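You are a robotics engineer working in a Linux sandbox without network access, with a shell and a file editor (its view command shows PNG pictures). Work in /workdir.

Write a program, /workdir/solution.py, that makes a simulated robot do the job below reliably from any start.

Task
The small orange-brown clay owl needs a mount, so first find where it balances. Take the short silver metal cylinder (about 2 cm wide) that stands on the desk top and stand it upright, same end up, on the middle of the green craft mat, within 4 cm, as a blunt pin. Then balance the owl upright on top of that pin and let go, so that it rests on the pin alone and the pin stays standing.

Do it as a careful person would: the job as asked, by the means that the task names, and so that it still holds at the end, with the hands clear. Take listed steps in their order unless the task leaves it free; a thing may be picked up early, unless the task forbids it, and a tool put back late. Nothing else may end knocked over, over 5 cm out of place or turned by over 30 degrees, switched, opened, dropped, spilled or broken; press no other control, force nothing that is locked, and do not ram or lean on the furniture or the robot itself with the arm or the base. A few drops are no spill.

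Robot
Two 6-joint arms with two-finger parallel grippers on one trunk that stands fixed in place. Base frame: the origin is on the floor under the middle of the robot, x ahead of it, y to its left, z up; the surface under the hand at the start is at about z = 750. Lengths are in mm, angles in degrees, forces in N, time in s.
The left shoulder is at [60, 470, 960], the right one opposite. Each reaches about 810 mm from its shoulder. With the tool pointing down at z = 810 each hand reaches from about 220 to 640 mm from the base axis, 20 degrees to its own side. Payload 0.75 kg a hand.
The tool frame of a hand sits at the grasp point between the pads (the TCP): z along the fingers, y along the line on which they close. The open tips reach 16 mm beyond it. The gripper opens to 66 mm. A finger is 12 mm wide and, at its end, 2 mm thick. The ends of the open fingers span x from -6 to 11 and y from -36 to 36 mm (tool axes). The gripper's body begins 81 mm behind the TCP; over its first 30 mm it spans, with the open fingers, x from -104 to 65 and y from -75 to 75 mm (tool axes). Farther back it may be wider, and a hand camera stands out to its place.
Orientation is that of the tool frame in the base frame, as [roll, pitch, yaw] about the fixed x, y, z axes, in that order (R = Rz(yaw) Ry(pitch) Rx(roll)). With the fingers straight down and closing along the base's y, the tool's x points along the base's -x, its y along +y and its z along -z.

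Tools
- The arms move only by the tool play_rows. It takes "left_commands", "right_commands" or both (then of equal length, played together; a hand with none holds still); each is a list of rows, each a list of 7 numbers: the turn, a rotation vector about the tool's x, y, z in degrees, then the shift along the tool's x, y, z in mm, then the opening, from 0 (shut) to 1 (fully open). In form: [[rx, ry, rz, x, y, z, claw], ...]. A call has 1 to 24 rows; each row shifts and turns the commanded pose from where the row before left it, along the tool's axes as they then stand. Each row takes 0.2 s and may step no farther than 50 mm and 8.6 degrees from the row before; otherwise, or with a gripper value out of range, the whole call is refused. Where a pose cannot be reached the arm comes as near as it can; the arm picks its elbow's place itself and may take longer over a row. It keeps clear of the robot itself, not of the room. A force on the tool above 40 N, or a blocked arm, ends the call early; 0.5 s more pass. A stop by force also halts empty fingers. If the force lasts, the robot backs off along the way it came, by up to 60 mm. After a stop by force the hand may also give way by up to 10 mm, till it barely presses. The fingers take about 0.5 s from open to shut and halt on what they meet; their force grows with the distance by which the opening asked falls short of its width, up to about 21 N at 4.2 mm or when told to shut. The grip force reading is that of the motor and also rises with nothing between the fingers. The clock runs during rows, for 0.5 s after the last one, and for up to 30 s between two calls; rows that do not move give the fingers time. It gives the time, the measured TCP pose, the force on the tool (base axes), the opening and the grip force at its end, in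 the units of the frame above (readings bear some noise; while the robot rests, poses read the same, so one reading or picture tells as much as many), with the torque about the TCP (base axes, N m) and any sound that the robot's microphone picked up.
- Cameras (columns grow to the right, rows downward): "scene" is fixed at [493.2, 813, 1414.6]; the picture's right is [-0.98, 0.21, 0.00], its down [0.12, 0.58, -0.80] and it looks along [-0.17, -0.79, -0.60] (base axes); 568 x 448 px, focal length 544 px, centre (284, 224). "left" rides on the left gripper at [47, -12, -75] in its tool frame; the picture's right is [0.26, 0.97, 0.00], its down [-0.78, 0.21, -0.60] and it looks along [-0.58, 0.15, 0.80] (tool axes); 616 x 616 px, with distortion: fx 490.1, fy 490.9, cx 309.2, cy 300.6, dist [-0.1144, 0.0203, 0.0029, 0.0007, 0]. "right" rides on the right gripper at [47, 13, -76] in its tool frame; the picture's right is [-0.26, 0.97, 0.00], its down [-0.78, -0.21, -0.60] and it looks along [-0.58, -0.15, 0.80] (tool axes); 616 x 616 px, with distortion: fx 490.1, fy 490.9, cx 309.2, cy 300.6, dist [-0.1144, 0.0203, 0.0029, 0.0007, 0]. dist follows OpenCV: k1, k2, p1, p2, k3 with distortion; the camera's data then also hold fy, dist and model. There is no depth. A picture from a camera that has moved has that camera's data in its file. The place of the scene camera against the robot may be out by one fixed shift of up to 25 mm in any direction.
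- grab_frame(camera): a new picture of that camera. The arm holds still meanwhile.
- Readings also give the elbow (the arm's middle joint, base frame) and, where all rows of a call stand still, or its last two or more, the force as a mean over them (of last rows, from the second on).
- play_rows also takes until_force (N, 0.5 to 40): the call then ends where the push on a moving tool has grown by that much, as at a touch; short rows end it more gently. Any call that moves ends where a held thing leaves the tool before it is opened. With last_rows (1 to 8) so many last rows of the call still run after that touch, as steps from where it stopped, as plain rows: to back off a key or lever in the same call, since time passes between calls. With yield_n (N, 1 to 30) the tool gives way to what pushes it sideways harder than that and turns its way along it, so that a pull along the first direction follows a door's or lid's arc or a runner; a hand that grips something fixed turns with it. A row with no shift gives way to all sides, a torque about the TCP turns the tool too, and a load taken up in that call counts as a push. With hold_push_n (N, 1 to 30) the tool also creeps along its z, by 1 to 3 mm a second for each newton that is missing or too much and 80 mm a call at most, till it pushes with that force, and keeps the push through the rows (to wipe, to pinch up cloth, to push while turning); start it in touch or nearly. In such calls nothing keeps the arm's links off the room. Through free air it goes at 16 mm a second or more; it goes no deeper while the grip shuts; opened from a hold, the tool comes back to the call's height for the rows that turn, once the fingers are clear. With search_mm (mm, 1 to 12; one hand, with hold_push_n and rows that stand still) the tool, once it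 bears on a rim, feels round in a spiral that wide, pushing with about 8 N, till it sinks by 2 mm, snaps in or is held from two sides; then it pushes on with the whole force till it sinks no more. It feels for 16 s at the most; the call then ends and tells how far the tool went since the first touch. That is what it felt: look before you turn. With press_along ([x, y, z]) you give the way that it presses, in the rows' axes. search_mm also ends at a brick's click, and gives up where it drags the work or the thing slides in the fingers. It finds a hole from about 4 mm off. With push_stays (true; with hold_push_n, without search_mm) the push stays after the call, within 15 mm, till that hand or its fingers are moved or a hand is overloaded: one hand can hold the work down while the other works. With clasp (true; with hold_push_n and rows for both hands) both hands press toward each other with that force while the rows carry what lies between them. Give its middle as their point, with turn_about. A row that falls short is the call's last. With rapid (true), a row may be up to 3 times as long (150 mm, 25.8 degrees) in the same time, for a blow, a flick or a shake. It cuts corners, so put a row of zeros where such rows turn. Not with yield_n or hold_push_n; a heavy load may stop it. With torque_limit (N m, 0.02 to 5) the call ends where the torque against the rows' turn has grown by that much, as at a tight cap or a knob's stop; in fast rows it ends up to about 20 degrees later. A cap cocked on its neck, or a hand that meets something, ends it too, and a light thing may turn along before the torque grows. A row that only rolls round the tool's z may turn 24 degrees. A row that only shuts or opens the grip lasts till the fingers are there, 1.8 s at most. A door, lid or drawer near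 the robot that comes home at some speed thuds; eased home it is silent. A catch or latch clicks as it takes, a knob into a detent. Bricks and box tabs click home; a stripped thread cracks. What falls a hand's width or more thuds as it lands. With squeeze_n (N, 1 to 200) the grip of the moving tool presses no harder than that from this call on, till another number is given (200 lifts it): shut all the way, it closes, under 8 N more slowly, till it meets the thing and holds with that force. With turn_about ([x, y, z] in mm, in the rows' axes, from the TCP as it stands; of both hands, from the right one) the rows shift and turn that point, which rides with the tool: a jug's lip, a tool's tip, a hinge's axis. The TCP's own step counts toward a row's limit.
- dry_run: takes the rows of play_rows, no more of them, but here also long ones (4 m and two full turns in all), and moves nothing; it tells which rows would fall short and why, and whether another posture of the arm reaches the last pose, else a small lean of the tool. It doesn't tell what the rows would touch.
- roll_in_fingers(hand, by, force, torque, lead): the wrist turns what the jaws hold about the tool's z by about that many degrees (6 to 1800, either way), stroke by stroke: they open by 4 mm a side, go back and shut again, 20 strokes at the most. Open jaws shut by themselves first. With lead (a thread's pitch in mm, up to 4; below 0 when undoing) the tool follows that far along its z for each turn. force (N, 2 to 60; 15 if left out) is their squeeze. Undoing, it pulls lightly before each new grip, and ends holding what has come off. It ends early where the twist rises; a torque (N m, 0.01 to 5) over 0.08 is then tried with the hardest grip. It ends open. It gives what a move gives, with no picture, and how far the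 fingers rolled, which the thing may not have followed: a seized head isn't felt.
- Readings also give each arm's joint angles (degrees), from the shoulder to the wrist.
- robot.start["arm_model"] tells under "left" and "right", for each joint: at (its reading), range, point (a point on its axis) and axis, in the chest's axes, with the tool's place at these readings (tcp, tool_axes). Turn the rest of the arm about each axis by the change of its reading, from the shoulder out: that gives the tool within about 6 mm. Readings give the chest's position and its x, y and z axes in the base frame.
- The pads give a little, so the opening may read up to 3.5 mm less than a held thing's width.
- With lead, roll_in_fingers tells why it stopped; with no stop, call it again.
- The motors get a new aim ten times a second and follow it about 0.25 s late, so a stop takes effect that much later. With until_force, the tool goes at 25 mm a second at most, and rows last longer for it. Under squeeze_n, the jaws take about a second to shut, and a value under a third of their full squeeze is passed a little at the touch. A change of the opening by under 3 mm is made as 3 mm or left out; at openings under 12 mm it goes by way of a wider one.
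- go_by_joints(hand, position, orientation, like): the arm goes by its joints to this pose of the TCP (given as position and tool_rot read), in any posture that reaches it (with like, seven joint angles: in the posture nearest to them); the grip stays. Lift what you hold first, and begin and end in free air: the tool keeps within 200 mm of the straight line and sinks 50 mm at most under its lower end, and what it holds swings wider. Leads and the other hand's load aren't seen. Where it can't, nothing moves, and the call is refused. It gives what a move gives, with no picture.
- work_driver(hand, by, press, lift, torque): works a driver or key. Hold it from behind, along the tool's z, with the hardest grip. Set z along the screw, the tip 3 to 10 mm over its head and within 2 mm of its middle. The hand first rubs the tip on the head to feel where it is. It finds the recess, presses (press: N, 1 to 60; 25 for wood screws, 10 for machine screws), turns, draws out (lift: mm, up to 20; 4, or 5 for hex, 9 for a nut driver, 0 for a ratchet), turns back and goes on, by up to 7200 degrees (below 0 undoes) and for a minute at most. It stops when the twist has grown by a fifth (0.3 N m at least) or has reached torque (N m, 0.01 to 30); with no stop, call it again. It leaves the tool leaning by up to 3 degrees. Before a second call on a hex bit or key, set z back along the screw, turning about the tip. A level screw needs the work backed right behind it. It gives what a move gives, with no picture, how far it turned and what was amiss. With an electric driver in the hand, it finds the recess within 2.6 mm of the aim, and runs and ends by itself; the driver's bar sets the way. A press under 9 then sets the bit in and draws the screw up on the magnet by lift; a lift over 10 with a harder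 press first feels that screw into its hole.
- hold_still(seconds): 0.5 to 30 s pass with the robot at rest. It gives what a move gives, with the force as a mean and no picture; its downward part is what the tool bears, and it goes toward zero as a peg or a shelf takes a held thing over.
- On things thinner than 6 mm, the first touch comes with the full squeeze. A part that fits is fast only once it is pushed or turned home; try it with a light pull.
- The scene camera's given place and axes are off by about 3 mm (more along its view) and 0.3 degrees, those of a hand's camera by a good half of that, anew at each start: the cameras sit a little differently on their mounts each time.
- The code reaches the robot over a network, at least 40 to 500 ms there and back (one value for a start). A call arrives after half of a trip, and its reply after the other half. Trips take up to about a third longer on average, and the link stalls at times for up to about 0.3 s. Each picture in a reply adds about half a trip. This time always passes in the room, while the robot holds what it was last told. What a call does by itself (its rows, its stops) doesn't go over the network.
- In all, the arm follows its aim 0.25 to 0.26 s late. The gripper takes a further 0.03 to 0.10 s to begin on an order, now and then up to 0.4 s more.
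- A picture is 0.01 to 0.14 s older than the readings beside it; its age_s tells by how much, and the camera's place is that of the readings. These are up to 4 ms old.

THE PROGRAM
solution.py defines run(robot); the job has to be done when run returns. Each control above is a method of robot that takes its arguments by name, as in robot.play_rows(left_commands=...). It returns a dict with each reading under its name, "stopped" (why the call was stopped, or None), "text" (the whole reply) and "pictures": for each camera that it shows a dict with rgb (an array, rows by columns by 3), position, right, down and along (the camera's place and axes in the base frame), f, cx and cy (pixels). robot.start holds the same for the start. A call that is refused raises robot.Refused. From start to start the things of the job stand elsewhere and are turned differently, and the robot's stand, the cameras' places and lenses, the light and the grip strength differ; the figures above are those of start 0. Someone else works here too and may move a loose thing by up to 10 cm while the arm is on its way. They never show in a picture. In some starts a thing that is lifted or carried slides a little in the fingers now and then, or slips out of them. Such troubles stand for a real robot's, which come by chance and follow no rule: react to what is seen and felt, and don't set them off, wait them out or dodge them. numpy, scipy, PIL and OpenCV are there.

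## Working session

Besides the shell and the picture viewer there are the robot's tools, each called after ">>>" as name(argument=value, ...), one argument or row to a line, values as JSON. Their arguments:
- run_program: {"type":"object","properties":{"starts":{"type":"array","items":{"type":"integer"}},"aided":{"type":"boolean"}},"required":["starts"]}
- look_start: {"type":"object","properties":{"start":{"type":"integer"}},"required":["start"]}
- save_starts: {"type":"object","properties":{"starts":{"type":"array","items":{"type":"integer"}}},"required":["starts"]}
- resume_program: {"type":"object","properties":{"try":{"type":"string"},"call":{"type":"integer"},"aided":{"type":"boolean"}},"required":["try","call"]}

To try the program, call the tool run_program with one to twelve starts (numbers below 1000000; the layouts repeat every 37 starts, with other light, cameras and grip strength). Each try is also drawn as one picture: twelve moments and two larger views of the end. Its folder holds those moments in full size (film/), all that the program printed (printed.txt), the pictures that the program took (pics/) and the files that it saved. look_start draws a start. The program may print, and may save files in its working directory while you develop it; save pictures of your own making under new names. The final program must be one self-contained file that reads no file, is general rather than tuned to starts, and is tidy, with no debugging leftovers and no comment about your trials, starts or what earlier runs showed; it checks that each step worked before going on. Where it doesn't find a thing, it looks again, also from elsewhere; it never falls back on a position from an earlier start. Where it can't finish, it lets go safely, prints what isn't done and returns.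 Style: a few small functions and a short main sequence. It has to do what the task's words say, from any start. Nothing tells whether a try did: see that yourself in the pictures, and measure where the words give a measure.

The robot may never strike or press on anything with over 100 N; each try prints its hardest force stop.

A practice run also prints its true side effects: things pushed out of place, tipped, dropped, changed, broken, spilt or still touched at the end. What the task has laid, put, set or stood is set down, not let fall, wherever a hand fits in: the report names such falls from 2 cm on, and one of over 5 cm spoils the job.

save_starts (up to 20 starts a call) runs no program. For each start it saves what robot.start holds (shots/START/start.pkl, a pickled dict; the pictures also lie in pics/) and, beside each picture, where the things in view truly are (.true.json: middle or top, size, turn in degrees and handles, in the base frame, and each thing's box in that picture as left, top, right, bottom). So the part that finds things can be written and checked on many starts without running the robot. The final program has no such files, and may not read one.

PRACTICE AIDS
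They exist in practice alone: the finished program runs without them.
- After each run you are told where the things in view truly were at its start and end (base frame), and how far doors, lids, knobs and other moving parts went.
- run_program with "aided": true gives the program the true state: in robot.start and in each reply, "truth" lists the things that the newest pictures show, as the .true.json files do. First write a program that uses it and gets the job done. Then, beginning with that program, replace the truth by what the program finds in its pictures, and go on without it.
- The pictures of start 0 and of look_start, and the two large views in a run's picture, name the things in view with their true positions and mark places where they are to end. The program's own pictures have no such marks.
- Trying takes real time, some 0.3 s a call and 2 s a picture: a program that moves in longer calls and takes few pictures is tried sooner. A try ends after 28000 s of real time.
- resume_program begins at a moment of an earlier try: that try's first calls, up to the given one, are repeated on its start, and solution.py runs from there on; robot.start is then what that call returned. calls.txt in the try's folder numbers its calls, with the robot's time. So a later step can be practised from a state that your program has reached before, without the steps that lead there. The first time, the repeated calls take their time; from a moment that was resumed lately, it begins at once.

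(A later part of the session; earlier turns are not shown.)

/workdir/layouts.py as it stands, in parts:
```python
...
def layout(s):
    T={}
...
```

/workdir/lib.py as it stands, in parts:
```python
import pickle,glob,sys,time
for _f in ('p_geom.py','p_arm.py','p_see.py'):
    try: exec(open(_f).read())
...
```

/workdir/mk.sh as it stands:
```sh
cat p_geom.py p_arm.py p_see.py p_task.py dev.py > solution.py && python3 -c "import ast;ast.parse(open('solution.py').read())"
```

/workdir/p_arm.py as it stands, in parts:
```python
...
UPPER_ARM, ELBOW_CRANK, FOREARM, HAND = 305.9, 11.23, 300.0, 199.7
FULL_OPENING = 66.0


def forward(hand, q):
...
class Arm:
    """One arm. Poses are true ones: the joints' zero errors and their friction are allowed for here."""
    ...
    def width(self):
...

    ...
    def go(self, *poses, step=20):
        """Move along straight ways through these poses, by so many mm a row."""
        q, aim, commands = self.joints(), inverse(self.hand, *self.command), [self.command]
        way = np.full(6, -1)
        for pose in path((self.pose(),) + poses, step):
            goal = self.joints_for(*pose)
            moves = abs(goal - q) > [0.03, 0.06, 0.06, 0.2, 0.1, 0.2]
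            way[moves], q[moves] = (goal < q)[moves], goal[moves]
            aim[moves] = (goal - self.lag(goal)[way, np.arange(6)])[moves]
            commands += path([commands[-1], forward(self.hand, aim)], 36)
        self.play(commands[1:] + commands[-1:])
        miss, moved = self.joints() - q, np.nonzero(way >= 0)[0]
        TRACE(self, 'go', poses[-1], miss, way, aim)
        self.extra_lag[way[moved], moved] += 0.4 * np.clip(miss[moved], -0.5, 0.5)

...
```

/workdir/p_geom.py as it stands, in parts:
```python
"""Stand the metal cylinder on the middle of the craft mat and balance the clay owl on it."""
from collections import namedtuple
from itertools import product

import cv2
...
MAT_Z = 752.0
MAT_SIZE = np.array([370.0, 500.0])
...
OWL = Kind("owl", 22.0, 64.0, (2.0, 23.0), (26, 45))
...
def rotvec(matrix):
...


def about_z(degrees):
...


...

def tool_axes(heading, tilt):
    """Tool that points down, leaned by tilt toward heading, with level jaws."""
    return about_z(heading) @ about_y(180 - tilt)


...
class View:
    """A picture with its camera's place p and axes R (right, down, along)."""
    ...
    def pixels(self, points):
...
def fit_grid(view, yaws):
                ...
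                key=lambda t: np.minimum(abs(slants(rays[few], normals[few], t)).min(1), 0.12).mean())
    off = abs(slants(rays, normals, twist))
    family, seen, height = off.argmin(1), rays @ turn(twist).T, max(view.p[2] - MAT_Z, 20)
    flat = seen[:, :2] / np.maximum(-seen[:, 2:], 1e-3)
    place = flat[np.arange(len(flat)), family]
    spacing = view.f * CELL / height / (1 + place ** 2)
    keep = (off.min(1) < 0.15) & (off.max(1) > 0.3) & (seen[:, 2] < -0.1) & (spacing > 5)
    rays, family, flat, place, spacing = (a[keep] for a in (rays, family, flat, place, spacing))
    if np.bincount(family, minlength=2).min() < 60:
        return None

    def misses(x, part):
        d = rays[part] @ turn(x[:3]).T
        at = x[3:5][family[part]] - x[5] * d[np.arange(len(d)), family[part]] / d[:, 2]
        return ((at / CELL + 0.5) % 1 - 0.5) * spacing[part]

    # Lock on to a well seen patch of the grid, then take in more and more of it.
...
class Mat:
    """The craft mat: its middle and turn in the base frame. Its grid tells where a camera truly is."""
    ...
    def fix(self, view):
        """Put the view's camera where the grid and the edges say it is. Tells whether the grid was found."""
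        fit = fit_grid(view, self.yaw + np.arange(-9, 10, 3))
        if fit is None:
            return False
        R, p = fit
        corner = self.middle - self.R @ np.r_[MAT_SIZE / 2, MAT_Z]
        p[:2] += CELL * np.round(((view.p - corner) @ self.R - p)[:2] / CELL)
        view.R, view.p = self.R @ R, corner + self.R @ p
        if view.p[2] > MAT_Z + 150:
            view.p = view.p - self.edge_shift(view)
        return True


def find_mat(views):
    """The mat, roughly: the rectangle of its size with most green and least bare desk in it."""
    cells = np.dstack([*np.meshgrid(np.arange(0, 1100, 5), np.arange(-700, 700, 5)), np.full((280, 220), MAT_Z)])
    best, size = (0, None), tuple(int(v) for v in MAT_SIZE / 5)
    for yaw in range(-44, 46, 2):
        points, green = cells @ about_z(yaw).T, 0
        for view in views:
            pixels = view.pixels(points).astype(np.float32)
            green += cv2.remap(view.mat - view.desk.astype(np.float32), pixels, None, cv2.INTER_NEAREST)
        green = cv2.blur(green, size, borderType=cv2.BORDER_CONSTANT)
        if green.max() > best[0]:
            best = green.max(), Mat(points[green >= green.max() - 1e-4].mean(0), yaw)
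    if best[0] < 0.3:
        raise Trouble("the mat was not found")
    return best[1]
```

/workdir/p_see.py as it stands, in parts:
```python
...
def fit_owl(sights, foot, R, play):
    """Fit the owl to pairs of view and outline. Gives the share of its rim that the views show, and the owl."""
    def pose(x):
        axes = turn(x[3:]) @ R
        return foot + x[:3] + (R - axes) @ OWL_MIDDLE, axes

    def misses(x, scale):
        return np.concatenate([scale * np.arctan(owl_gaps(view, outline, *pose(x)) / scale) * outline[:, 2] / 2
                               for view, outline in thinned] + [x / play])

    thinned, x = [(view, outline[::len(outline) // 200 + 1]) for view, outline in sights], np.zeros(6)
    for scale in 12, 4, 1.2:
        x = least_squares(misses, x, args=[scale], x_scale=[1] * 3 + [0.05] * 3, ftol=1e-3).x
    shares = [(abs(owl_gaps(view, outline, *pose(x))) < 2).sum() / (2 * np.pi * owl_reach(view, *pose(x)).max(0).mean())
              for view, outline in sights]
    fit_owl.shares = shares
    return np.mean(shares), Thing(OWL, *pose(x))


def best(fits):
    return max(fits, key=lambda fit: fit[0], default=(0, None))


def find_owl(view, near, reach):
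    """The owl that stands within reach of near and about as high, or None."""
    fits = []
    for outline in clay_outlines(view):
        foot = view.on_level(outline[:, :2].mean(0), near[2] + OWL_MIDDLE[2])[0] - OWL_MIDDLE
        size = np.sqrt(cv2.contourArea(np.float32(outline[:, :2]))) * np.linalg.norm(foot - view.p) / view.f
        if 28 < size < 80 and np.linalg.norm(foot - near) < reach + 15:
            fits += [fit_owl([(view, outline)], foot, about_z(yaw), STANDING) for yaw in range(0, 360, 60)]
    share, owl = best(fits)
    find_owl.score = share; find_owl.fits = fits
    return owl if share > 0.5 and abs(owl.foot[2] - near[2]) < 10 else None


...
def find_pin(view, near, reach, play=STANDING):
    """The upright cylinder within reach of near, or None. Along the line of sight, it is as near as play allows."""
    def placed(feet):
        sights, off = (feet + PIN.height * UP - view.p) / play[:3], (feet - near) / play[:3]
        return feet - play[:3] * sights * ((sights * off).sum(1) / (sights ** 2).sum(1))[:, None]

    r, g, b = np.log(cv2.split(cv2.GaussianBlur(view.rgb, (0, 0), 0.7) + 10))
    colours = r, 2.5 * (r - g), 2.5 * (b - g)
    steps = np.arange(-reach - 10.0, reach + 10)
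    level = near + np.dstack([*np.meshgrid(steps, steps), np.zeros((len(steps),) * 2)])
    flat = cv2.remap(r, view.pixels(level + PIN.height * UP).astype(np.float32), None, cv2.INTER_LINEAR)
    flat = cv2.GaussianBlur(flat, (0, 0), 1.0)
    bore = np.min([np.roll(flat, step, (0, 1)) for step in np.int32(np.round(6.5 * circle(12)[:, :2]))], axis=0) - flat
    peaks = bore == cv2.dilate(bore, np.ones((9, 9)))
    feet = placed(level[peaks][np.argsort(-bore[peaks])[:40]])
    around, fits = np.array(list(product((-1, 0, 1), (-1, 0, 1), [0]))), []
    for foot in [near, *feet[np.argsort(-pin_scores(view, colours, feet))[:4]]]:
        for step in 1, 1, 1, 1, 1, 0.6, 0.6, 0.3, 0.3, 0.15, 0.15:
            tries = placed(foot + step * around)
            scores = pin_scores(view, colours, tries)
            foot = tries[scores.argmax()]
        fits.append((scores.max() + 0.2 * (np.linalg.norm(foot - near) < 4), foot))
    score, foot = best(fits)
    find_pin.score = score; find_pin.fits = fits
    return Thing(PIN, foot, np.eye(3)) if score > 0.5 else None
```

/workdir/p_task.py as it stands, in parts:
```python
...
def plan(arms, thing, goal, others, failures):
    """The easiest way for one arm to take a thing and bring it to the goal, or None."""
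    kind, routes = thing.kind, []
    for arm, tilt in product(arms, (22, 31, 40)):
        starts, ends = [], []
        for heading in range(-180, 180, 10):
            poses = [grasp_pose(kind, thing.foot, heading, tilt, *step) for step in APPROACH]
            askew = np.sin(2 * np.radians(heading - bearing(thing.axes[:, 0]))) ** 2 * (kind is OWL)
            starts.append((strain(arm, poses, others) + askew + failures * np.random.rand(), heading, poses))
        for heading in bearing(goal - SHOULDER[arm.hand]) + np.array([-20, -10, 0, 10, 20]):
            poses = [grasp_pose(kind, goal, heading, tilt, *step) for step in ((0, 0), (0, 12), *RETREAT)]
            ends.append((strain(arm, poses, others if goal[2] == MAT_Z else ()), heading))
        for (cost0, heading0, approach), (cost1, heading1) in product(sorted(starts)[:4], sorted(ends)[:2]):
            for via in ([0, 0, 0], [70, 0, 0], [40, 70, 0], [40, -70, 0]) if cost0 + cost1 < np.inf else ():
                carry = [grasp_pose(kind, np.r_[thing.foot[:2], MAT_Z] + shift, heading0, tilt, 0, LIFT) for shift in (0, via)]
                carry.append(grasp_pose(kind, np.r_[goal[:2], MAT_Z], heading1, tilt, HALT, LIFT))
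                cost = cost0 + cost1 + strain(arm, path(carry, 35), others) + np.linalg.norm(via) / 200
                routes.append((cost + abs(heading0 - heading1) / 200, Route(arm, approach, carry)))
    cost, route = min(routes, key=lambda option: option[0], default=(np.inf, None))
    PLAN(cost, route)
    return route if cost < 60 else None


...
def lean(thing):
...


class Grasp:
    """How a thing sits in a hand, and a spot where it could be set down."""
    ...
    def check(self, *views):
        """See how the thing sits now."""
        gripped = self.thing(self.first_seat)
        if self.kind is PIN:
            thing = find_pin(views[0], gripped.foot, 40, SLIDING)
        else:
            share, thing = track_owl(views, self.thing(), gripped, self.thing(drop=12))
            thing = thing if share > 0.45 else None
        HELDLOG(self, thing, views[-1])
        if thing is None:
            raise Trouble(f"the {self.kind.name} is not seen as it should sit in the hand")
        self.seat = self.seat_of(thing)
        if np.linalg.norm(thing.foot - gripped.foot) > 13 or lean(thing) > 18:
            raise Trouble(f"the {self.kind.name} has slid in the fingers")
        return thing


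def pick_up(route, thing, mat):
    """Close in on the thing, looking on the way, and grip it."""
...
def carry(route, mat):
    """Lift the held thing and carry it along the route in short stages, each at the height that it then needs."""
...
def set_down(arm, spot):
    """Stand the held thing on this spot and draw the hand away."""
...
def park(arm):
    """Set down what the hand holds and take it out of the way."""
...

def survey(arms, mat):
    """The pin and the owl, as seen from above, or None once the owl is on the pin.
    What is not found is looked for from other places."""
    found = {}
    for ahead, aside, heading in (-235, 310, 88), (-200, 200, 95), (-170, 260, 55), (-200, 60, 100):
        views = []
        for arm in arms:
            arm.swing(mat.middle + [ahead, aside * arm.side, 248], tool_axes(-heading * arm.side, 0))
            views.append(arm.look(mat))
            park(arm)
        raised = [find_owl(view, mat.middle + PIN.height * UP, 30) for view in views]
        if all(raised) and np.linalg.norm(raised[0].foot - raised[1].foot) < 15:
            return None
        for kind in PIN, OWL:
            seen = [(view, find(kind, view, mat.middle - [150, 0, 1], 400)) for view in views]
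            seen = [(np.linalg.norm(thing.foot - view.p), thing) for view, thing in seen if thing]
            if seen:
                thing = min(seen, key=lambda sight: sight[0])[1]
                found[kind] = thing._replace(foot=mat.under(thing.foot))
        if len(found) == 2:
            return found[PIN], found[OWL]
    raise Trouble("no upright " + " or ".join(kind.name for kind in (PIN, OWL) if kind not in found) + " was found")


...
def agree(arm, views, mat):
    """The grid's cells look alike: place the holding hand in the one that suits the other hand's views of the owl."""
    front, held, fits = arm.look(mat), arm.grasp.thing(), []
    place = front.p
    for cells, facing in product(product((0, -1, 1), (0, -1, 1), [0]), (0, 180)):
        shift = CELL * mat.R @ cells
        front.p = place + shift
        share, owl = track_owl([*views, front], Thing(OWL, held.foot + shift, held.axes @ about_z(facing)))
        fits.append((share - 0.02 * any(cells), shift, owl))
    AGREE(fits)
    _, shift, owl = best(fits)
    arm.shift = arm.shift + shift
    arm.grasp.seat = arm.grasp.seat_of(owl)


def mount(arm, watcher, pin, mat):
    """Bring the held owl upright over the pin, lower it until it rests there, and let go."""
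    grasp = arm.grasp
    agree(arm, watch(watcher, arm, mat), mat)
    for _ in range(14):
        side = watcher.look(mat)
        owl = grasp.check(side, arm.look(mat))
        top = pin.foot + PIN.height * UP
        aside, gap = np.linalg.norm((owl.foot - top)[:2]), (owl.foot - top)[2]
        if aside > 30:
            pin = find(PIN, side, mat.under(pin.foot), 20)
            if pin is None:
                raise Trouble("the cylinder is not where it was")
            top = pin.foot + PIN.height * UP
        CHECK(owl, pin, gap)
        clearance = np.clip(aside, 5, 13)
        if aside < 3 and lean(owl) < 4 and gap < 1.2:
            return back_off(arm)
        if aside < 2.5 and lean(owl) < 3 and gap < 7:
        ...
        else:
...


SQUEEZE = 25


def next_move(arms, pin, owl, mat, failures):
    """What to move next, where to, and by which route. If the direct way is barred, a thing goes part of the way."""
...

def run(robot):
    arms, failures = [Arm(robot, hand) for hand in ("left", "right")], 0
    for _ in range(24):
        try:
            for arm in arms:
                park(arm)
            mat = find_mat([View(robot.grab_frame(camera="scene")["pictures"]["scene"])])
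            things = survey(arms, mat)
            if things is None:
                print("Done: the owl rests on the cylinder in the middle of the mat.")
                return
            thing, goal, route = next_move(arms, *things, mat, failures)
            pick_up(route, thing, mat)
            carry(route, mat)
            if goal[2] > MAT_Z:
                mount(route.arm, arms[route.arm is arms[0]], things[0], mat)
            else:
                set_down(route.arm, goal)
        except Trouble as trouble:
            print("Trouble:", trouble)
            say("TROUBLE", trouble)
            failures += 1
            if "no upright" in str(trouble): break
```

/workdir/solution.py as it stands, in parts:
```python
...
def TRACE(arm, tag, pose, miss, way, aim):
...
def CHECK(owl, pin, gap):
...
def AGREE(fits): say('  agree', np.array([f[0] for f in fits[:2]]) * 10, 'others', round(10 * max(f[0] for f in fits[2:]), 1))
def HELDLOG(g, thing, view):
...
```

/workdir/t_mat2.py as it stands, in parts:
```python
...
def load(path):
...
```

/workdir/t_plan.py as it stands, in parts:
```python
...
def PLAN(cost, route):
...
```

```bash
cd /workdir && mkdir -p bak && cp p_*.py dev.py bak/ && python3 - <<'E'
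import re
def sub(f,a,b):
    s=open(f).read(); assert s.count(a)==1,(f,a,s.count(a)); open(f,'w').write(s.replace(a,b))
g='p_geom.py'
sub(g,"from collections import namedtuple\n","from collections import namedtuple\nfrom contextlib import suppress\n")
sub(g,"minlength=2).min() < 60:","minlength=2).min() < 150:")
sub(g,"""        R, p = fit
        corner =""","""        R, p = fit
        if view.mat.mean() < 0.12 and np.degrees(np.linalg.norm(rotvec(self.R @ R @ view.R.T))) > 2:
            return False                      # a sliver of the grid does not overrule what is known
        corner =""")
s=open(g).read(); i=s.index("def find_mat")
s=s[:i]+'''def find_mat(views):
    """The mat, roughly: the rectangle of its size with most green and least bright, bare desk in it; or None."""
    cells = np.dstack([*np.meshgrid(np.arange(0, 1100, 5), np.arange(-700, 700, 5)), np.full((280, 220), MAT_Z)])
    votes = [np.float32(view.mat) - view.desk * (view.rgb[..., 1] > 0.8 * cv2.mean(view.rgb, view.mat)[1])
             for view in views]
    fits = []
    for yaw in range(-44, 46, 2):
        points = cells @ about_z(yaw).T
        green = sum(cv2.remap(vote, np.float32(view.pixels(points)), None, cv2.INTER_NEAREST)
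                    for view, vote in zip(views, votes))
        green = cv2.blur(green, tuple(int(side / 5) for side in MAT_SIZE), borderType=cv2.BORDER_CONSTANT)
        fits.append((green.max(), Mat(points[green >= green.max() - 1e-4].mean(0), yaw)))
    share, mat = best(fits)
    return mat if share > 0.3 else None
'''
open(g,'w').write(s)
sub(g,'''def tool_axes(''','''def best(fits):
    """Of tuples that begin with a score, the one with the highest."""
    return max(fits, key=lambda fit: fit[0], default=(0, None))


def tool_axes(''')
p='p_see.py'
sub(p,'''def best(fits):
    return max(fits, key=lambda fit: fit[0], default=(0, None))


''','')
sub(p,"    fit_owl.shares = shares\n","")
sub(p,"    find_owl.score = share; find_owl.fits = fits\n","")
sub(p,"    find_pin.score = score; find_pin.fits = fits\n","")
a='p_arm.py'
sub(a,"        TRACE(self, 'go', poses[-1], miss, way, aim)\n","")
sub(a,"FULL_OPENING = 66.0\n","FULL_OPENING = 66.0\nSQUEEZE = 25\n")
t='p_task.py'
sub(t,"    PLAN(cost, route)\n","")
sub(t,"        HELDLOG(self, thing, views[-1])\n","")
sub(t,"    AGREE(fits)\n","")
sub(t,"        CHECK(owl, pin, gap)\n","")
sub(t,"SQUEEZE = 25\n\n\n","")
sub(t,'''def survey(arms, mat):''','''def locate_mat(robot):
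    """The mat, from the fixed camera or else from the hands' cameras."""
    for cameras in ["scene"], ["left", "right"]:
        mat = find_mat([View(robot.grab_frame(camera=name)["pictures"][name]) for name in cameras])
        if mat:
            return mat
    raise Trouble("the mat was not found")


def survey(arms, mat):''')
s=open(t).read(); i=s.index("def run(robot)")
s=s[:i]+'''def run(robot):
    arms = [Arm(robot, hand) for hand in ("left", "right")]
    failures, in_vain, undone = 0, 0, "the cylinder is not on the middle of the mat, and the owl is not on it"
    for _ in range(30):
        try:
            in_vain += 1
            for arm in arms:
                park(arm)
            mat = locate_mat(robot)
            things = survey(arms, mat)
            if things is None:
                return print("Done: the owl rests on the cylinder in the middle of the mat.")
            thing, goal, route = next_move(arms, *things, mat, failures)
            pick_up(route, thing, mat)
            in_vain = 0
            carry(route, mat)
            if goal[2] > MAT_Z:
                undone = "the owl is not seen to rest on the cylinder"
                mount(route.arm, arms[route.arm is arms[0]], things[0], mat)
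            else:
                set_down(route.arm, goal)
        except Trouble as trouble:
            print("Trouble:", trouble)
            failures += 1
            if in_vain >= 5:
                break
    for arm in arms:
        with suppress(Trouble):
            park(arm)
    print("Not done:", undone)
'''
open(t,'w').write(s)
E
cat > dev.py <<'E'


# ---------------------------------------------------------------- development only
import pickle
LOG = []; SPY = []; SC = []
np.set_printoptions(suppress=True, precision=1, linewidth=200)
def say(*a): LOG.append(dict(tag='say', text=' '.join(str(x) for x in a)))
class Trouble(Exception):
    def __init__(s, t): super().__init__(t); say('TROUBLE', t)
_best = best
def best(fits):
    fits = list(fits); r = _best(fits); SC[:] = [f[0] for f in fits] or [0]; return r
_go = Arm.go
def go(arm, *poses, **k):
    _go(arm, *poses, **k); pose = poses[-1]
    say('   %5.1f %s go'%(arm.reading['t'],arm.hand[0]), pose[0], 'err', arm.pose()[0]-pose[0], 'F', arm.reading[arm.hand+'_contact_force'], 'w', arm.width())
Arm.go = go
_plan = plan
def plan(*a):
    route = _plan(*a); hd = lambda R: round(np.degrees(np.arctan2(R[1,2], R[0,2])))
    if route is None: say('plan none')
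    else: say('plan', a[1].kind.name, a[1].foot, route.arm.hand, 'tilt', round(np.degrees(np.arccos(-route.approach[0][1][2,2]))), 'heading', hd(route.approach[0][1]), hd(route.carry[-1][1]), 'via', route.carry[1][0]-route.carry[0][0])
    return route
_agree = agree
def agree(*a):
    _agree(*a); say('  agree', np.array(SC[:2]) * 10, 'others', round(10 * max(SC[2:]), 1))
_check = Grasp.check
def check(g, *views):
    view = views[-1]; o = view.truth.get('owl' if g.kind is OWL else 'coupler'); h = 28.5 if g.kind is OWL else 12.5
    try: return _check(g, *views)
    finally:
        thing = g.thing()
        say('  held', g.kind.name, 'w', g.arm.width(), 'slid', thing.foot - g.thing(g.first_seat).foot, 'foot z %.1f lean %.0f' % (thing.foot[2] - 752, lean(thing)), 'sc %.2f' % max(SC), o and ('err', thing.foot + thing.axes[:, 2] * h - view.offset - o['centre'], o['tilt']))
        if len(views) > 1:
            o = SPY[0].truth.get('owl', {}); c = SPY[0].truth.get('coupler', {})
            say('  owl-pin lean', np.degrees(thing.axes[:2,2]), '| true', np.array(o.get('centre', 0))-c.get('centre', 0)-[0,0,41], o.get('tilt'))
Grasp.check = check
class Spy:
    def __init__(s, robot): s.robot = robot; s.start = robot.start; s.Refused = robot.Refused; s.truth = {}; s.note(robot.start); s.n = 0
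    def note(s, r):
        s.now = {t['name'].split()[-1]: t for t in r.get('truth', []) if t['name'] in ('clay owl', 'shaft coupler', 'green craft mat')}
        s.truth.update(s.now)
    def __getattr__(s, k):
        f = getattr(s.robot, k)
        def g(**a):
            r = f(**a)
            if r.get('stopped') or 'sound' in r.get('text', '') or 'heard' in r.get('text', ''): say('!!', k, r['text'][:60], r.get('stopped'), [l for l in r['text'].split('\n') if 'sound' in l or 'heard' in l])
            return r
        return g
    def grab_frame(s, camera):
        r = s.robot.grab_frame(camera=camera); s.note(r); s.last = r
        return r
_fix = Mat.fix
def fix(self, view): view.on_grid = _fix(self, view); return view.on_grid
Mat.fix = fix
_look = Arm.look
def look(self, mat):
    v = _look(self, mat); r = self.robot
    LOG.append(dict(tag='pic', h=self.hand, pic=r.last['pictures'][self.hand], p=v.p.copy(), R=v.R.copy(), grid=v.on_grid, truth=dict(r.now), tool=self.pose(), width=self.width(), t=self.reading['t'], mat=mat.middle, yaw=mat.yaw, reading={k: x for k, x in self.reading.items() if k != 'pictures'}))
    v.offset = np.r_[(mat.middle - r.truth['mat']['centre'])[:2], 0] if 'mat' in r.truth else 0; v.truth = dict(r.now)
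    say('look', r.n, self.hand[0], 'grid' if v.on_grid else 'nogrid', self.zero_errors, self.shift - v.offset, {k: (t['centre'], t.get('tilt')) for k, t in r.now.items() if k != 'mat'}); r.n += 1
    return v
Arm.look = look
_find = find
def find(kind, view, near, reach):
    t = _find(kind, view, near, reach); o = view.truth.get('owl' if kind is OWL else 'coupler')
    say('  find', kind.name, '%.2f' % max(SC), None if t is None else (t.foot if o is None else ('err', t.foot + [0, 0, 28.5 if kind is OWL else 12.5] - view.offset - o['centre'])))
    return t
_run = run
def run(robot):
    robot=Spy(robot); SPY.append(robot)
    try: _run(robot)
    finally:
        pickle.dump(LOG,open('log.pkl','wb')); open('say.txt','w').write('\n'.join(e['text'] for e in LOG if e['tag']=='say')+'\n')
E
cat > sm.sh <<'E'
#!/bin/sh
for d in runs/$1_start*; do echo "== $d $(grep -c '^look' $d/say.txt) looks"; grep -E '^plan none|TROUBLE|!!|agree' $d/say.txt | cut -c1-${2:-130}; grep owl-pin $d/say.txt | tail -1; done
E
sh mk.sh && python3 - <<'E'
from lib import *
from layouts import layout
for s in range(0,40,2):
    st=pickle.load(open(f'shots/{s}/start.pkl','rb')); T=layout(s); out=[]
    for cams in(['scene'],['left','right']):
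        m=find_mat([View(st['pictures'][c]) for c in cams]); out.append(m and (m.middle[:2]-T['mat']['centre'][:2],m.yaw))
    print(s,out)
E
df -h /workdir | tail -1; du -sh runs
```

```text
0 [(array([ 10., -12.]), 0), (array([-5.,  8.]), 0)]
2 [(array([-5., -7.]), 0), (array([30.2, -2. ]), -6)]
4 [(array([ -5., -12.]), 0), (array([ 9.8, -7.6]), 2)]
6 [(array([ 0., -7.]), 0), (array([-15.,  13.]), 0)]
8 [(array([-5., -7.]), 0), (array([-8.2, 11.9]), -6)]
10 [(array([ 20., -12.]), 0), (array([-12.5,  -4.1]), -4)]
12 [(array([  5., -12.]), 0), (array([-0.9, 12. ]), 2)]
14 [(array([ 5., 13.]), 0), (array([-2. ,  1.9]), 2)]
16 [(array([  0., -17.]), 0), (array([ 28.1, -22.1]), 6)]
18 [(array([ 0., 33.]), 0), (array([7.7, 1.2]), -2)]
20 [(array([15., -7.]), 0), (array([-9.5, 15. ]), 2)]
22 [(array([ -5., -12.]), 0), (array([12.9, -4.2]), 2)]
24 [(array([-15., -12.]), 0), (array([1. , 8.8]), 2)]
26 [(array([ 25., -17.]), 0), (array([  1.8, -12.9]), 2)]
28 [(array([-10., -17.]), 0), (array([-8.5, 16.6]), -6)]
30 [(array([15., -7.]), 0), (array([3.2, 4.8]), -4)]
32 [(array([-15.,  13.]), 0), (array([16.2,  2.6]), 2)]
34 [(array([-10., -12.]), 0), (array([ 8.5, 20.5]), -2)]
36 [(array([-5.,  3.]), 0), (array([-12.1,   9.4]), -2)]
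38 [(array([-5., -7.]), 0), (array([9.5, 1.9]), -2)]
/dev/vda        252G  5.3G   76G   7% /
3.8G	runs
```

```bash
cd /workdir && sed -i 's/if in_vain >= 5:/if in_vain >= 8:/' p_task.py && sh mk.sh
```

```text
(no output)
```

>>> run_program(
  starts=[30,32,33,34,35,36],
  aided=true,
)

```text
start 30: the program ran to its end; ended at 220 s after 173 calls; force stops 0; side effects: none; picture: runs/026_start30/film.png
truly, at the start (base frame, mm): shaft coupler middle [248.0, 142.0, 762.0], turned 27.0 degrees; green craft mat middle [545.0, 22.0, 751.0], turned -90.0 degrees; clay owl middle [300.0, -48.0, 778.0], turned -45.0 degrees; motor mount middle [399.0, 340.0, 758.0], turned -90.0 degrees; computer mouse middle [365.0, -328.0, 765.0], turned -96.0 degrees; usb stick middle [600.0, 580.0, 803.0], turned -90.0 degrees; laptop lid middle [390.0, 620.0, 774.0], turned to -0.0 degrees (shut 0.0, open 115.0); laptop middle [390.0, 620.0, 758.0], turned -90.0 degrees; filament tube middle [556.0, -394.0, 1097.0]; usb cable middle [744.0, 374.0, 753.0]
truly, at the end (base frame, mm): shaft coupler middle [534.0, 26.0, 764.0], turned 105.0 degrees; green craft mat middle [545.0, 22.0, 751.0], turned -90.0 degrees; clay owl middle [535.0, 25.0, 805.0], turned 17.0 degrees; filament tube middle [556.0, -394.0, 1097.0]; computer mouse middle [365.0, -328.0, 765.0], turned -96.0 degrees; motor mount middle [399.0, 340.0, 758.0], turned -90.0 degrees; belt tension knob middle [305.0, -587.0, 800.0], turned to 0.0 degrees (shut 0.0, open 360.0); desk printer print head middle [537.0, -554.0, 924.0], slid to 0.0 (shut 0.0, open 140.0); short black lead middle [289.0, -586.0, 752.0]
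truly, parts that move: laptop lid turns from 0 (shut) to 115 (open) degrees: -0 at the start, -0 to -0 on the way, -0 at the end; belt tension knob turns from 0 (shut) to 360 (open) degrees: 0 at the start, 0 to 0 on the way, 0 at the end; desk printer print head slides from 0 (shut) to 140 (open) mm: 0 at the start, 0 to 0 on the way, 0 at the end; desk printer gantry slides from 0 (shut) to 240 (open) mm: -0 at the start, -0 to -0 on the way, -0 at the end; desk printer bed slides from 0 (shut) to 110 (open) mm: 0 at the start, 0 to 0 on the way, 0 at the end; green organiser box right clip turns from 0 (shut) to 80 (open) degrees: 0 at the start, 0 to 0 on the way, 0 at the end; green organiser box lid turns from 0 (shut) to 110 (open) degrees: -0 at the start, -0 to -0 on the way, -0 at the end; green organiser box left clip turns from 0 (shut) to 80 (open) degrees: 0 at the start, 0 to 0 on the way, 0 at the end
Trouble: the owl is not where it was
Done: the owl rests on the cylinder in the middle of the mat.

start 32: the program ran to its end; ended at 412 s after 351 calls; force stops 0; side effects: clay owl tipped; picture: runs/026_start32/film.png
truly, at the start (base frame, mm): shaft coupler middle [311.0, 64.0, 762.0], turned 40.0 degrees; green craft mat middle [545.0, -28.0, 751.0], turned -90.0 degrees; clay owl middle [252.0, -135.0, 778.0], turned -158.0 degrees; computer mouse middle [365.0, -378.0, 765.0], turned -96.0 degrees; motor mount middle [399.0, 290.0, 758.0], turned -90.0 degrees; filament tube middle [556.0, -444.0, 1097.0]; feeder tube middle [705.0, -385.0, 1129.0]
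truly, at the end (base frame, mm): shaft coupler middle [537.0, -27.0, 764.0], turned -26.0 degrees; green craft mat middle [545.0, -28.0, 751.0], turned -90.0 degrees; clay owl middle [337.0, -47.0, 766.0], turned -139.0 degrees; filament tube middle [556.0, -444.0, 1097.0]; computer mouse middle [365.0, -378.0, 765.0], turned -96.0 degrees; motor mount middle [399.0, 290.0, 758.0], turned -90.0 degrees; belt tension knob middle [305.0, -637.0, 800.0], turned to 0.0 degrees (shut 0.0, open 360.0); laptop lid middle [390.0, 570.0, 774.0], turned to -0.0 degrees (shut 0.0, open 115.0); laptop middle [390.0, 570.0, 758.0], turned -90.0 degrees; short black lead middle [289.0, -636.0, 752.0]; feeder tube middle [705.0, -385.0, 1129.0]
truly, parts that move: laptop lid turns from 0 (shut) to 115 (open) degrees: -0 at the start, -0 to -0 on the way, -0 at the end; desk printer gantry slides from 0 (shut) to 240 (open) mm: -0 at the start, -0 to -0 on the way, -0 at the end; desk printer bed slides from 0 (shut) to 110 (open) mm: 0 at the start, 0 to 0 on the way, 0 at the end; belt tension knob turns from 0 (shut) to 360 (open) degrees: 0 at the start, 0 to 0 on the way, 0 at the end
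Trouble: the owl has slid in the fingers
Trouble: the right hand was stopped: stopped in row 6 (right hand): the held thing left the tool; the commanded pose is now the measured one
Trouble: no upright owl was found
Trouble: no upright owl was found
Trouble: no upright owl was found
Trouble: no upright owl was found
Trouble: the owl is not where it was
Trouble: the owl is not where it was
Trouble: no upright owl was found
Trouble: no upright owl was found
Not done: the cylinder is not on the middle of the mat, and the owl is not on it

start 33: the program ran to its end; ended at 190 s after 153 calls; force stops 0; side effects: none; picture: runs/026_start33/film.png
truly, at the start (base frame, mm): shaft coupler middle [306.0, 66.0, 762.0], turned 35.0 degrees; green craft mat middle [545.0, 22.0, 751.0], turned -90.0 degrees; clay owl middle [299.0, 12.0, 778.0], turned -63.0 degrees; motor mount middle [399.0, 340.0, 758.0], turned -90.0 degrees; computer mouse middle [365.0, -328.0, 765.0], turned -96.0 degrees; filament tube middle [556.0, -394.0, 1097.0]
truly, at the end (base frame, mm): shaft coupler middle [537.0, 20.0, 764.0], turned 98.0 degrees; green craft mat middle [545.0, 22.0, 751.0], turned -90.0 degrees; clay owl middle [537.0, 20.0, 805.0], turned 14.0 degrees; filament tube middle [556.0, -394.0, 1097.0]; computer mouse middle [365.0, -328.0, 765.0], turned -96.0 degrees; motor mount middle [399.0, 340.0, 758.0], turned -90.0 degrees; desk printer print head middle [537.0, -554.0, 924.0], slid to 0.0 (shut 0.0, open 140.0); short black lead middle [289.0, -586.0, 752.0]; desk printer gantry middle [591.0, -554.0, 896.0], slid to -0.0 (shut 0.0, open 240.0); black build plate middle [530.0, -599.0, 854.0], turned -90.0 degrees
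truly, parts that move: laptop lid turns from 0 (shut) to 115 (open) degrees: -0 at the start, -0 to -0 on the way, -0 at the end; desk printer print head slides from 0 (shut) to 140 (open) mm: 0 at the start, 0 to 0 on the way, 0 at the end; desk printer gantry slides from 0 (shut) to 240 (open) mm: -0 at the start, -0 to -0 on the way, -0 at the end; desk printer bed slides from 0 (shut) to 110 (open) mm: 0 at the start, 0 to 0 on the way, 0 at the end; belt tension knob turns from 0 (shut) to 360 (open) degrees: 0 at the start, 0 to 0 on the way, 0 at the end; green organiser box right clip turns from 0 (shut) to 80 (open) degrees: 0 at the start, 0 to 0 on the way, 0 at the end; green organiser box lid turns from 0 (shut) to 110 (open) degrees: -0 at the start, -0 to -0 on the way, -0 at the end; green organiser box left clip turns from 0 (shut) to 80 (open) degrees: 0 at the start, 0 to 0 on the way, 0 at the end
Trouble: the cylinder is not where it was
Done: the owl rests on the cylinder in the middle of the mat.

start 34: the program ran to its end; ended at 211 s after 151 calls; force stops 0; side effects: none; picture: runs/026_start34/film.png
truly, at the start (base frame, mm): shaft coupler middle [215.0, 63.0, 762.0], turned 30.0 degrees; green craft mat middle [495.0, 72.0, 751.0], turned -90.0 degrees; clay owl middle [238.0, -30.0, 778.0], turned 75.0 degrees; computer mouse middle [315.0, -278.0, 765.0], turned -96.0 degrees; filament tube middle [506.0, -344.0, 1097.0]; motor mount middle [349.0, 390.0, 758.0], turned -90.0 degrees; feeder tube middle [655.0, -285.0, 1129.0]; desk printer print head middle [487.0, -504.0, 924.0], slid to 0.0 (shut 0.0, open 140.0); orange test lead middle [694.0, -210.0, 753.0]
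truly, at the end (base frame, mm): shaft coupler middle [487.0, 69.0, 764.0], turned 126.0 degrees; green craft mat middle [495.0, 72.0, 751.0], turned -90.0 degrees; clay owl middle [488.0, 69.0, 805.0], turned 148.0 degrees; filament tube middle [506.0, -344.0, 1097.0]; computer mouse middle [315.0, -278.0, 765.0], turned -96.0 degrees; desk printer print head middle [487.0, -504.0, 924.0], slid to 0.0 (shut 0.0, open 140.0); motor mount middle [349.0, 390.0, 758.0], turned -90.0 degrees; desk printer gantry middle [541.0, -504.0, 896.0], slid to -0.0 (shut 0.0, open 240.0); short black lead middle [239.0, -536.0, 752.0]; black build plate middle [480.0, -549.0, 854.0], turned -90.0 degrees; desk printer bed middle [488.0, -546.0, 846.0], slid to 0.0 (shut 0.0, open 110.0); feeder tube middle [655.0, -285.0, 1129.0]
truly, parts that move: desk printer print head slides from 0 (shut) to 140 (open) mm: 0 at the start, 0 to 0 on the way, 0 at the end; desk printer gantry slides from 0 (shut) to 240 (open) mm: -0 at the start, -0 to -0 on the way, -0 at the end; desk printer bed slides from 0 (shut) to 110 (open) mm: 0 at the start, 0 to 0 on the way, 0 at the end; laptop lid turns from 0 (shut) to 115 (open) degrees: -0 at the start, -0 to -0 on the way, -0 at the end; belt tension knob turns from 0 (shut) to 360 (open) degrees: 0 at the start, 0 to 0 on the way, 0 at the end; green organiser box left clip turns from 0 (shut) to 80 (open) degrees: 0 at the start, 0 to 0 on the way, 0 at the end; blue spring clamp jaw turns from 0 (shut) to 38 (open) degrees: -0 at the start, -0 to -0 on the way, -0 at the end; green organiser box lid turns from 0 (shut) to 110 (open) degrees: -0 at the start, -0 to -0 on the way, -0 at the end
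Done: the owl rests on the cylinder in the middle of the mat.

start 35: the program ran to its end; ended at 153 s after 165 calls; force stops 0; side effects: none; picture: runs/026_start35/film.png
truly, at the start (base frame, mm): shaft coupler middle [263.0, 100.0, 762.0], turned 134.0 degrees; green craft mat middle [495.0, 72.0, 751.0], turned -90.0 degrees; clay owl middle [277.0, -85.0, 778.0], turned 149.0 degrees; computer mouse middle [315.0, -278.0, 765.0], turned -96.0 degrees; filament tube middle [506.0, -344.0, 1097.0]; motor mount middle [349.0, 390.0, 758.0], turned -90.0 degrees; orange test lead middle [694.0, -210.0, 753.0]
truly, at the end (base frame, mm): shaft coupler middle [486.0, 71.0, 764.0], turned -137.0 degrees; green craft mat middle [495.0, 72.0, 751.0], turned -90.0 degrees; clay owl middle [487.0, 71.0, 805.0], turned -154.0 degrees; filament tube middle [506.0, -344.0, 1097.0]; computer mouse middle [315.0, -278.0, 765.0], turned -96.0 degrees; desk printer print head middle [487.0, -504.0, 924.0], slid to 0.0 (shut 0.0, open 140.0); motor mount middle [349.0, 390.0, 758.0], turned -90.0 degrees; short black lead middle [239.0, -536.0, 752.0]; desk printer gantry middle [541.0, -504.0, 896.0], slid to -0.0 (shut 0.0, open 240.0); black build plate middle [480.0, -549.0, 854.0], turned -90.0 degrees; desk printer bed middle [488.0, -547.0, 846.0], slid to 0.0 (shut 0.0, open 110.0); feeder tube middle [655.0, -285.0, 1129.0]
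truly, parts that move: desk printer gantry slides from 0 (shut) to 240 (open) mm: -0 at the start, -0 to -0 on the way, -0 at the end; desk printer bed slides from 0 (shut) to 110 (open) mm: 0 at the start, 0 to 0 on the way, 0 at the end; laptop lid turns from 0 (shut) to 115 (open) degrees: -0 at the start, -0 to -0 on the way, -0 at the end; belt tension knob turns from 0 (shut) to 360 (open) degrees: 0 at the start, 0 to 0 on the way, 0 at the end; desk printer print head slides from 0 (shut) to 140 (open) mm: 0 at the start, 0 to 0 on the way, 0 at the end; green organiser box left clip turns from 0 (shut) to 80 (open) degrees: 0 at the start, 0 to 0 on the way, 0 at the end; blue spring clamp jaw turns from 0 (shut) to 38 (open) degrees: -0 at the start, -0 to -0 on the way, -0 at the end; green organiser box lid turns from 0 (shut) to 110 (open) degrees: -0 at the start, -0 to -0 on the way, -0 at the end
Trouble: the cylinder is not where it was
Done: the owl rests on the cylinder in the middle of the mat.

start 36: the program ran to its end; ended at 153 s after 148 calls; force stops 0; side effects: none; picture: runs/026_start36/film.png
truly, at the start (base frame, mm): shaft coupler middle [238.0, 63.0, 762.0], turned -158.0 degrees; green craft mat middle [545.0, -78.0, 751.0], turned -90.0 degrees; clay owl middle [257.0, -167.0, 778.0], turned -124.0 degrees; motor mount middle [399.0, 240.0, 758.0], turned -90.0 degrees; computer mouse middle [365.0, -428.0, 765.0], turned -96.0 degrees; filament tube middle [556.0, -494.0, 1097.0]; feeder tube middle [705.0, -435.0, 1129.0]
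truly, at the end (base frame, mm): shaft coupler middle [533.0, -81.0, 764.0], turned 120.0 degrees; green craft mat middle [545.0, -78.0, 751.0], turned -90.0 degrees; clay owl middle [535.0, -81.0, 805.0], turned 156.0 degrees; filament tube middle [556.0, -494.0, 1097.0]; computer mouse middle [365.0, -428.0, 765.0], turned -96.0 degrees; motor mount middle [399.0, 240.0, 758.0], turned -90.0 degrees; laptop lid middle [390.0, 520.0, 774.0], turned to -0.0 degrees (shut 0.0, open 115.0); laptop middle [390.0, 520.0, 758.0], turned -90.0 degrees; desk printer print head middle [537.0, -654.0, 924.0], slid to 0.0 (shut 0.0, open 140.0)
truly, parts that move: laptop lid turns from 0 (shut) to 115 (open) degrees: -0 at the start, -0 to -0 on the way, -0 at the end; belt tension knob turns from 0 (shut) to 360 (open) degrees: 0 at the start, 0 to 0 on the way, 0 at the end; desk printer print head slides from 0 (shut) to 140 (open) mm: 0 at the start, 0 to 0 on the way, 0 at the end; desk printer gantry slides from 0 (shut) to 240 (open) mm: -0 at the start, -0 to -0 on the way, -0 at the end; desk printer bed slides from 0 (shut) to 110 (open) mm: 0 at the start, 0 to 0 on the way, 0 at the end; green organiser box right clip turns from 0 (shut) to 80 (open) degrees: 0 at the start, 0 to 0 on the way, 0 at the end; green organiser box lid turns from 0 (shut) to 110 (open) degrees: -0 at the start, -0 to -0 on the way, -0 at the end; grey spring clamp jaw turns from 0 (shut) to 38 (open) degrees: -0 at the start, -0 to -0 on the way, -0 at the end
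Done: the owl rests on the cylinder in the middle of the mat.
```

```bash
cd /workdir && grep -n -E 'plan owl' runs/026_start32/say.txt; awk '/plan owl/{f=1} f' runs/026_start32/say.txt | cut -c1-210 | head -75
```

```text
51:plan owl [ 237.4 -122.9  750. ] right tilt 31 heading 130 65 via [0. 0. 0.]
79:plan owl [ 278.5 -113.   750. ] right tilt 22 heading 170 45 via [0. 0. 0.]
234:plan owl [329.7 -46.  750. ] right tilt 22 heading 100 45 via [0. 0. 0.]
262:plan owl [329.9 -46.2 750. ] right tilt 31 heading 100 65 via [0. 0. 0.]
plan owl [ 237.4 -122.9  750. ] right tilt 31 heading 130 65 via [0. 0. 0.]
look 15 r grid [-0.8 -0.  -0.   2.8  0.1  1.6] [ 1.7  1.7 -0.2] {'coupler': ([537.0, -27.0, 764.0], 0), 'owl': ([252.0, -135.0, 778.0], 0)}
  find owl 0.83 ('err', array([0.7, 0.8, 0. ]))
    65.5 r go [ 280.7 -172.5  817.5] err [-0.5  0.9  0.9] F [3.4, 0.1, 5.9] w 66.1
look 16 r nogrid [-0.8 -0.  -0.   2.8  0.1  1.6] [ 1.7  1.7 -0.2] {'coupler': ([537.0, -27.0, 764.0], 0), 'owl': ([252.0, -135.0, 778.0], 0)}
  find owl 0.91 ('err', array([ 2. , -0.2,  0.3]))
    68.1 r go [ 258.3 -145.2  784.8] err [-0.6  0.8 -1. ] F [3.8, 0.0, 6.3] w 66.1
look 17 r nogrid [-0.8 -0.  -0.   2.8  0.1  1.6] [ 1.7  1.7 -0.2] {'coupler': ([537.0, -27.0, 764.0], 0), 'owl': ([252.0, -135.0, 778.0], 0)}
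  find owl 0.91 ('err', array([ 2.4, -1.1,  1.5]))
    70.4 r go [ 240.6 -124.7  774. ] err [ 0.6 -0.3 -0.8] F [-6.5, -8.7, 8.5] w 66.1
    73.5 r go [ 238.7 -124.4  791. ] err [-0.3 -1.5 -1.8] F [9.1, 8.8, -11.4] w 38.1
look 18 r nogrid [-0.8 -0.  -0.   2.8  0.1  1.6] [ 1.7  1.7 -0.2] {'coupler': ([537.0, -27.0, 764.0], 0), 'owl': ([247.0, -138.0, 795.0], 0)}
  held owl w 38.1 slid [-0.6 -1.2  0.2] foot z 15.4 lean 2 sc 0.82 ('err', array([ 2.2, -1. ,  0.8]), 0)
    75.0 r go [ 238.7 -124.4  790.8] err [-0.9 -1.2 -0.2] F [-1.5, -1.8, -9.7] w 38.1
look 19 r nogrid [-0.8 -0.  -0.   2.8  0.1  1.6] [ 1.7  1.7 -0.2] {'coupler': ([537.0, -27.0, 764.0], 0), 'owl': ([246.0, -138.0, 796.0], 0)}
  held owl w 38.1 slid [-0.7 -0.6  0. ] foot z 16.7 lean 1 sc 0.83 ('err', array([ 2.9, -0.4,  1.1]), 0)
    77.8 r go [ 281.6 -115.4  791. ] err [ 2.8 -0.   2.7] F [-4.2, -4.5, 8.0] w 33.9
look 20 r nogrid [-0.8 -0.  -0.   2.8  0.1  1.6] [ 1.7  1.7 -0.2] {'coupler': ([537.0, -27.0, 764.0], 0), 'owl': ([293.0, -125.0, 778.0], 0)}
TROUBLE the owl has slid in the fingers
  held owl w 33.9 slid [ -3.    1.8 -21.6] foot z -1.9 lean 1 sc 0.75 ('err', array([ 0.8, -0.3,  0.6]), 0)
    80.5 r go [ 284.4 -115.5  792.6] err [0.2 0.1 1.2] F [-7.1, -6.7, 8.8] w 33.6
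    85.2 r go [ 313.1 -168.4  902.1] err [-1.1 -0.5  0.8] F [1.7, 3.0, -9.1] w 65.8
look 21 l grid [-0.1  0.   0.  -0.7  0.7  2.6] [4.1 5.  3.3] {'coupler': ([537.0, -27.0, 764.0], 0), 'owl': ([293.0, -125.0, 778.0], 0)}
look 22 r grid [-0.8 -0.  -0.   2.8  0.1  1.6] [ 3.6 -0.5 -2.2] {'coupler': ([537.0, -27.0, 764.0], 0), 'owl': ([293.0, -125.0, 778.0], 0)}
  find cylinder 1.03 ('err', array([ 1.4, -0.6, -0.5]))
  find cylinder 0.99 ('err', array([ 1.4,  1.6, -0.5]))
  find owl 0.85 ('err', array([0.6, 1.7, 0.7]))
  find owl 0.89 ('err', array([ 0.5, -1. ,  0.6]))
plan owl [ 278.5 -113.   750. ] right tilt 22 heading 170 45 via [0. 0. 0.]
look 23 r grid [-0.9 -0.  -0.   2.8  0.1  1.5] [-1.9  0.8 -0.7] {'coupler': ([537.0, -27.0, 764.0], 0), 'owl': ([293.0, -125.0, 778.0], 0)}
  find owl 0.83 ('err', array([0.8, 0.3, 0.8]))
   101.7 r go [ 344.8 -123.3  818.3] err [0.9 0.3 1.1] F [3.2, 2.1, 5.2] w 65.8
look 24 r grid [-0.9 -0.  -0.   2.9  0.1  1.5] [-1.9  0.7 -1. ] {'coupler': ([537.0, -27.0, 764.0], 0), 'owl': ([293.0, -125.0, 778.0], 0)}
  find owl 0.81 ('err', array([0.8, 0.3, 0.6]))
   104.6 r go [ 308.4 -117.   785.1] err [ 2.4 -0.7  0.9] F [3.3, 2.0, 5.1] w 65.8
look 25 r nogrid [-0.9 -0.  -0.   2.9  0.1  1.5] [-1.9  0.7 -1. ] {'coupler': ([537.0, -27.0, 764.0], 0), 'owl': ([293.0, -125.0, 778.0], 0)}
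  find owl 0.93 ('err', array([ 1.6, -0.1,  1.1]))
   107.5 r go [ 281.6 -112.4  773.6] err [1.4 1.  1.6] F [11.9, 11.4, -8.0] w 65.8
   108.6 r go [ 281.6 -112.4  773.6] err [-0.3  1.1 -0.2] F [2.5, 1.9, 5.2] w 65.8
   111.2 r go [ 280.4 -113.3  791.6] err [-0.2  0.  -1.4] F [10.3, 12.9, -10.5] w 33.3
look 26 r nogrid [-0.9 -0.  -0.   2.9  0.1  1.5] [-1.9  0.7 -1. ] {'coupler': ([537.0, -27.0, 764.0], 0), 'owl': ([292.0, -129.0, 796.0], 1)}
  held owl w 33.3 slid [-0.3 -3.3  0.2] foot z 15.8 lean 2 sc 0.87 ('err', array([ 1.2, -0.2,  0.3]), 1)
   112.8 r go [ 280.4 -113.3  791.4] err [-0.6 -0.4 -0.9] F [9.5, 10.2, -8.4] w 33.3
look 27 r nogrid [-0.9 -0.  -0.   2.9  0.1  1.5] [-1.9  0.7 -1. ] {'coupler': ([537.0, -27.0, 764.0], 0), 'owl': ([291.0, -130.0, 796.0], 1)}
  held owl w 33.3 slid [-0.1 -3.5  0.6] foot z 16.6 lean 2 sc 0.87 ('err', array([2.1, 0.1, 1. ]), 1)
   115.2 r go [ 298.5 -108.1  791. ] err [-0.2 -0.8 -1.3] F [-10.5, -9.5, 3.3] w 33.3
look 28 r nogrid [-0.9 -0.  -0.   2.9  0.1  1.5] [-1.9  0.7 -1. ] {'coupler': ([537.0, -27.0, 764.0], 0), 'owl': ([310.0, -124.0, 795.0], 1)}
  held owl w 33.3 slid [-1.3 -2.4 -0.6] foot z 14.5 lean 1 sc 0.93 ('err', array([ 0.7, -0. , -0. ]), 1)
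   117.7 r go [ 316.6 -102.9  792.2] err [-0.5 -0.3 -1. ] F [-8.5, -7.4, 3.9] w 33.3
look 29 r grid [-0.9 -0.  -0.   2.9  0.1  1.5] [-0.5  1.5 -1. ] {'coupler': ([537.0, -27.0, 764.0], 0), 'owl': ([328.0, -117.0, 796.0], 1)}
  held owl w 33.3 slid [-1.5 -2.1 -0.5] foot z 16.3 lean 1 sc 0.94 ('err', array([1.4, 0.5, 0.8]), 1)
   120.1 r go [334.7 -97.7 792. ] err [0.1 1.7 1.3] F [-11.5, -10.4, 4.0] w 33.3
look 30 r grid [-0.8 -0.  -0.   2.9  0.1  1.6] [ 0.7  0.9 -1.3] {'coupler': ([537.0, -27.0, 764.0], 0), 'owl': ([346.0, -109.0, 799.0], 1)}
  held owl w 33.3 slid [-2.1 -1.3 -0.7] foot z 17.9 lean 2 sc 0.97 ('err', array([ 1.1,  0.1, -0.6]), 1)
!! play_rows t: 122.8
left_position: [264.9, 322.1, 1071.6]
left_tool_rot stopped in row 6 (right hand): the held thing left the tool; the commanded pose is now the measured one []
TROUBLE the right hand was stopped: stopped in row 6 (right hand): the held thing left the tool; the commanded pose is now the measured one
   128.8 r go [ 387.3 -141.8  900.1] err [0.5 1.4 8.7] F [-0.5, 1.5, -9.2] w 65.8
look 31 l grid [-0.1  0.   0.  -0.7  0.7  2.6] [4.2 5.1 3.5] {'coupler': ([537.0, -27.0, 764.0], 0), 'owl': ([337.0, -47.0, 766.0], 93)}
look 32 r grid [-0.7 -0.1 -0.1  2.9  0.1  1.7] [ 4.1 -1.4 -3. ] {'coupler': ([537.0, -27.0, 764.0], 0), 'owl': ([337.0, -47.0, 766.0], 93)}
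  find cylinder 1.04 ('err', array([ 1.3, -0.6, -0.5]))
  find cylinder 1.02 ('err', array([ 1.3,  1.8, -0.5]))
  find owl 0.26 None
  find owl 0.30 None
look 33 l grid [-0.1  0.   0.  -0.7  0.7  2.6] [5.  5.2 4. ] {'coupler': ([537.0, -27.0, 764.0], 0), 'owl': ([337.0, -47.0, 766.0], 93)}
look 34 r grid [-0.7 -0.1 -0.1  2.9  0.1  1.7] [ 4.4 -1.5 -2.6] {'coupler': ([537.0, -27.0, 764.0], 0), 'owl': ([337.0, -47.0, 766.0], 93)}
  find cylinder 0.12 None
  find cylinder 0.00 None
  find owl 0.28 None
  find owl 0.42 None
look 35 l grid [-0.1  0.   0.  -0.7  0.7  2.6] [3.2 5.1 3.7] {'coupler': ([537.0, -27.0, 764.0], 0), 'owl': ([337.0, -47.0, 766.0], 93)}
look 36 r grid [-0.9 -0.  -0.   2.9  0.1  1.5] [ 4.1 -1.6 -2.7] {'coupler': ([537.0, -27.0, 764.0], 0), 'owl': ([337.0, -47.0, 766.0], 93)}
  find cylinder 1.06 ('err', array([ 1.1, -0.4, -0.5]))
  find cylinder 1.03 ('err', array([ 1.1,  1.5, -0.5]))
```

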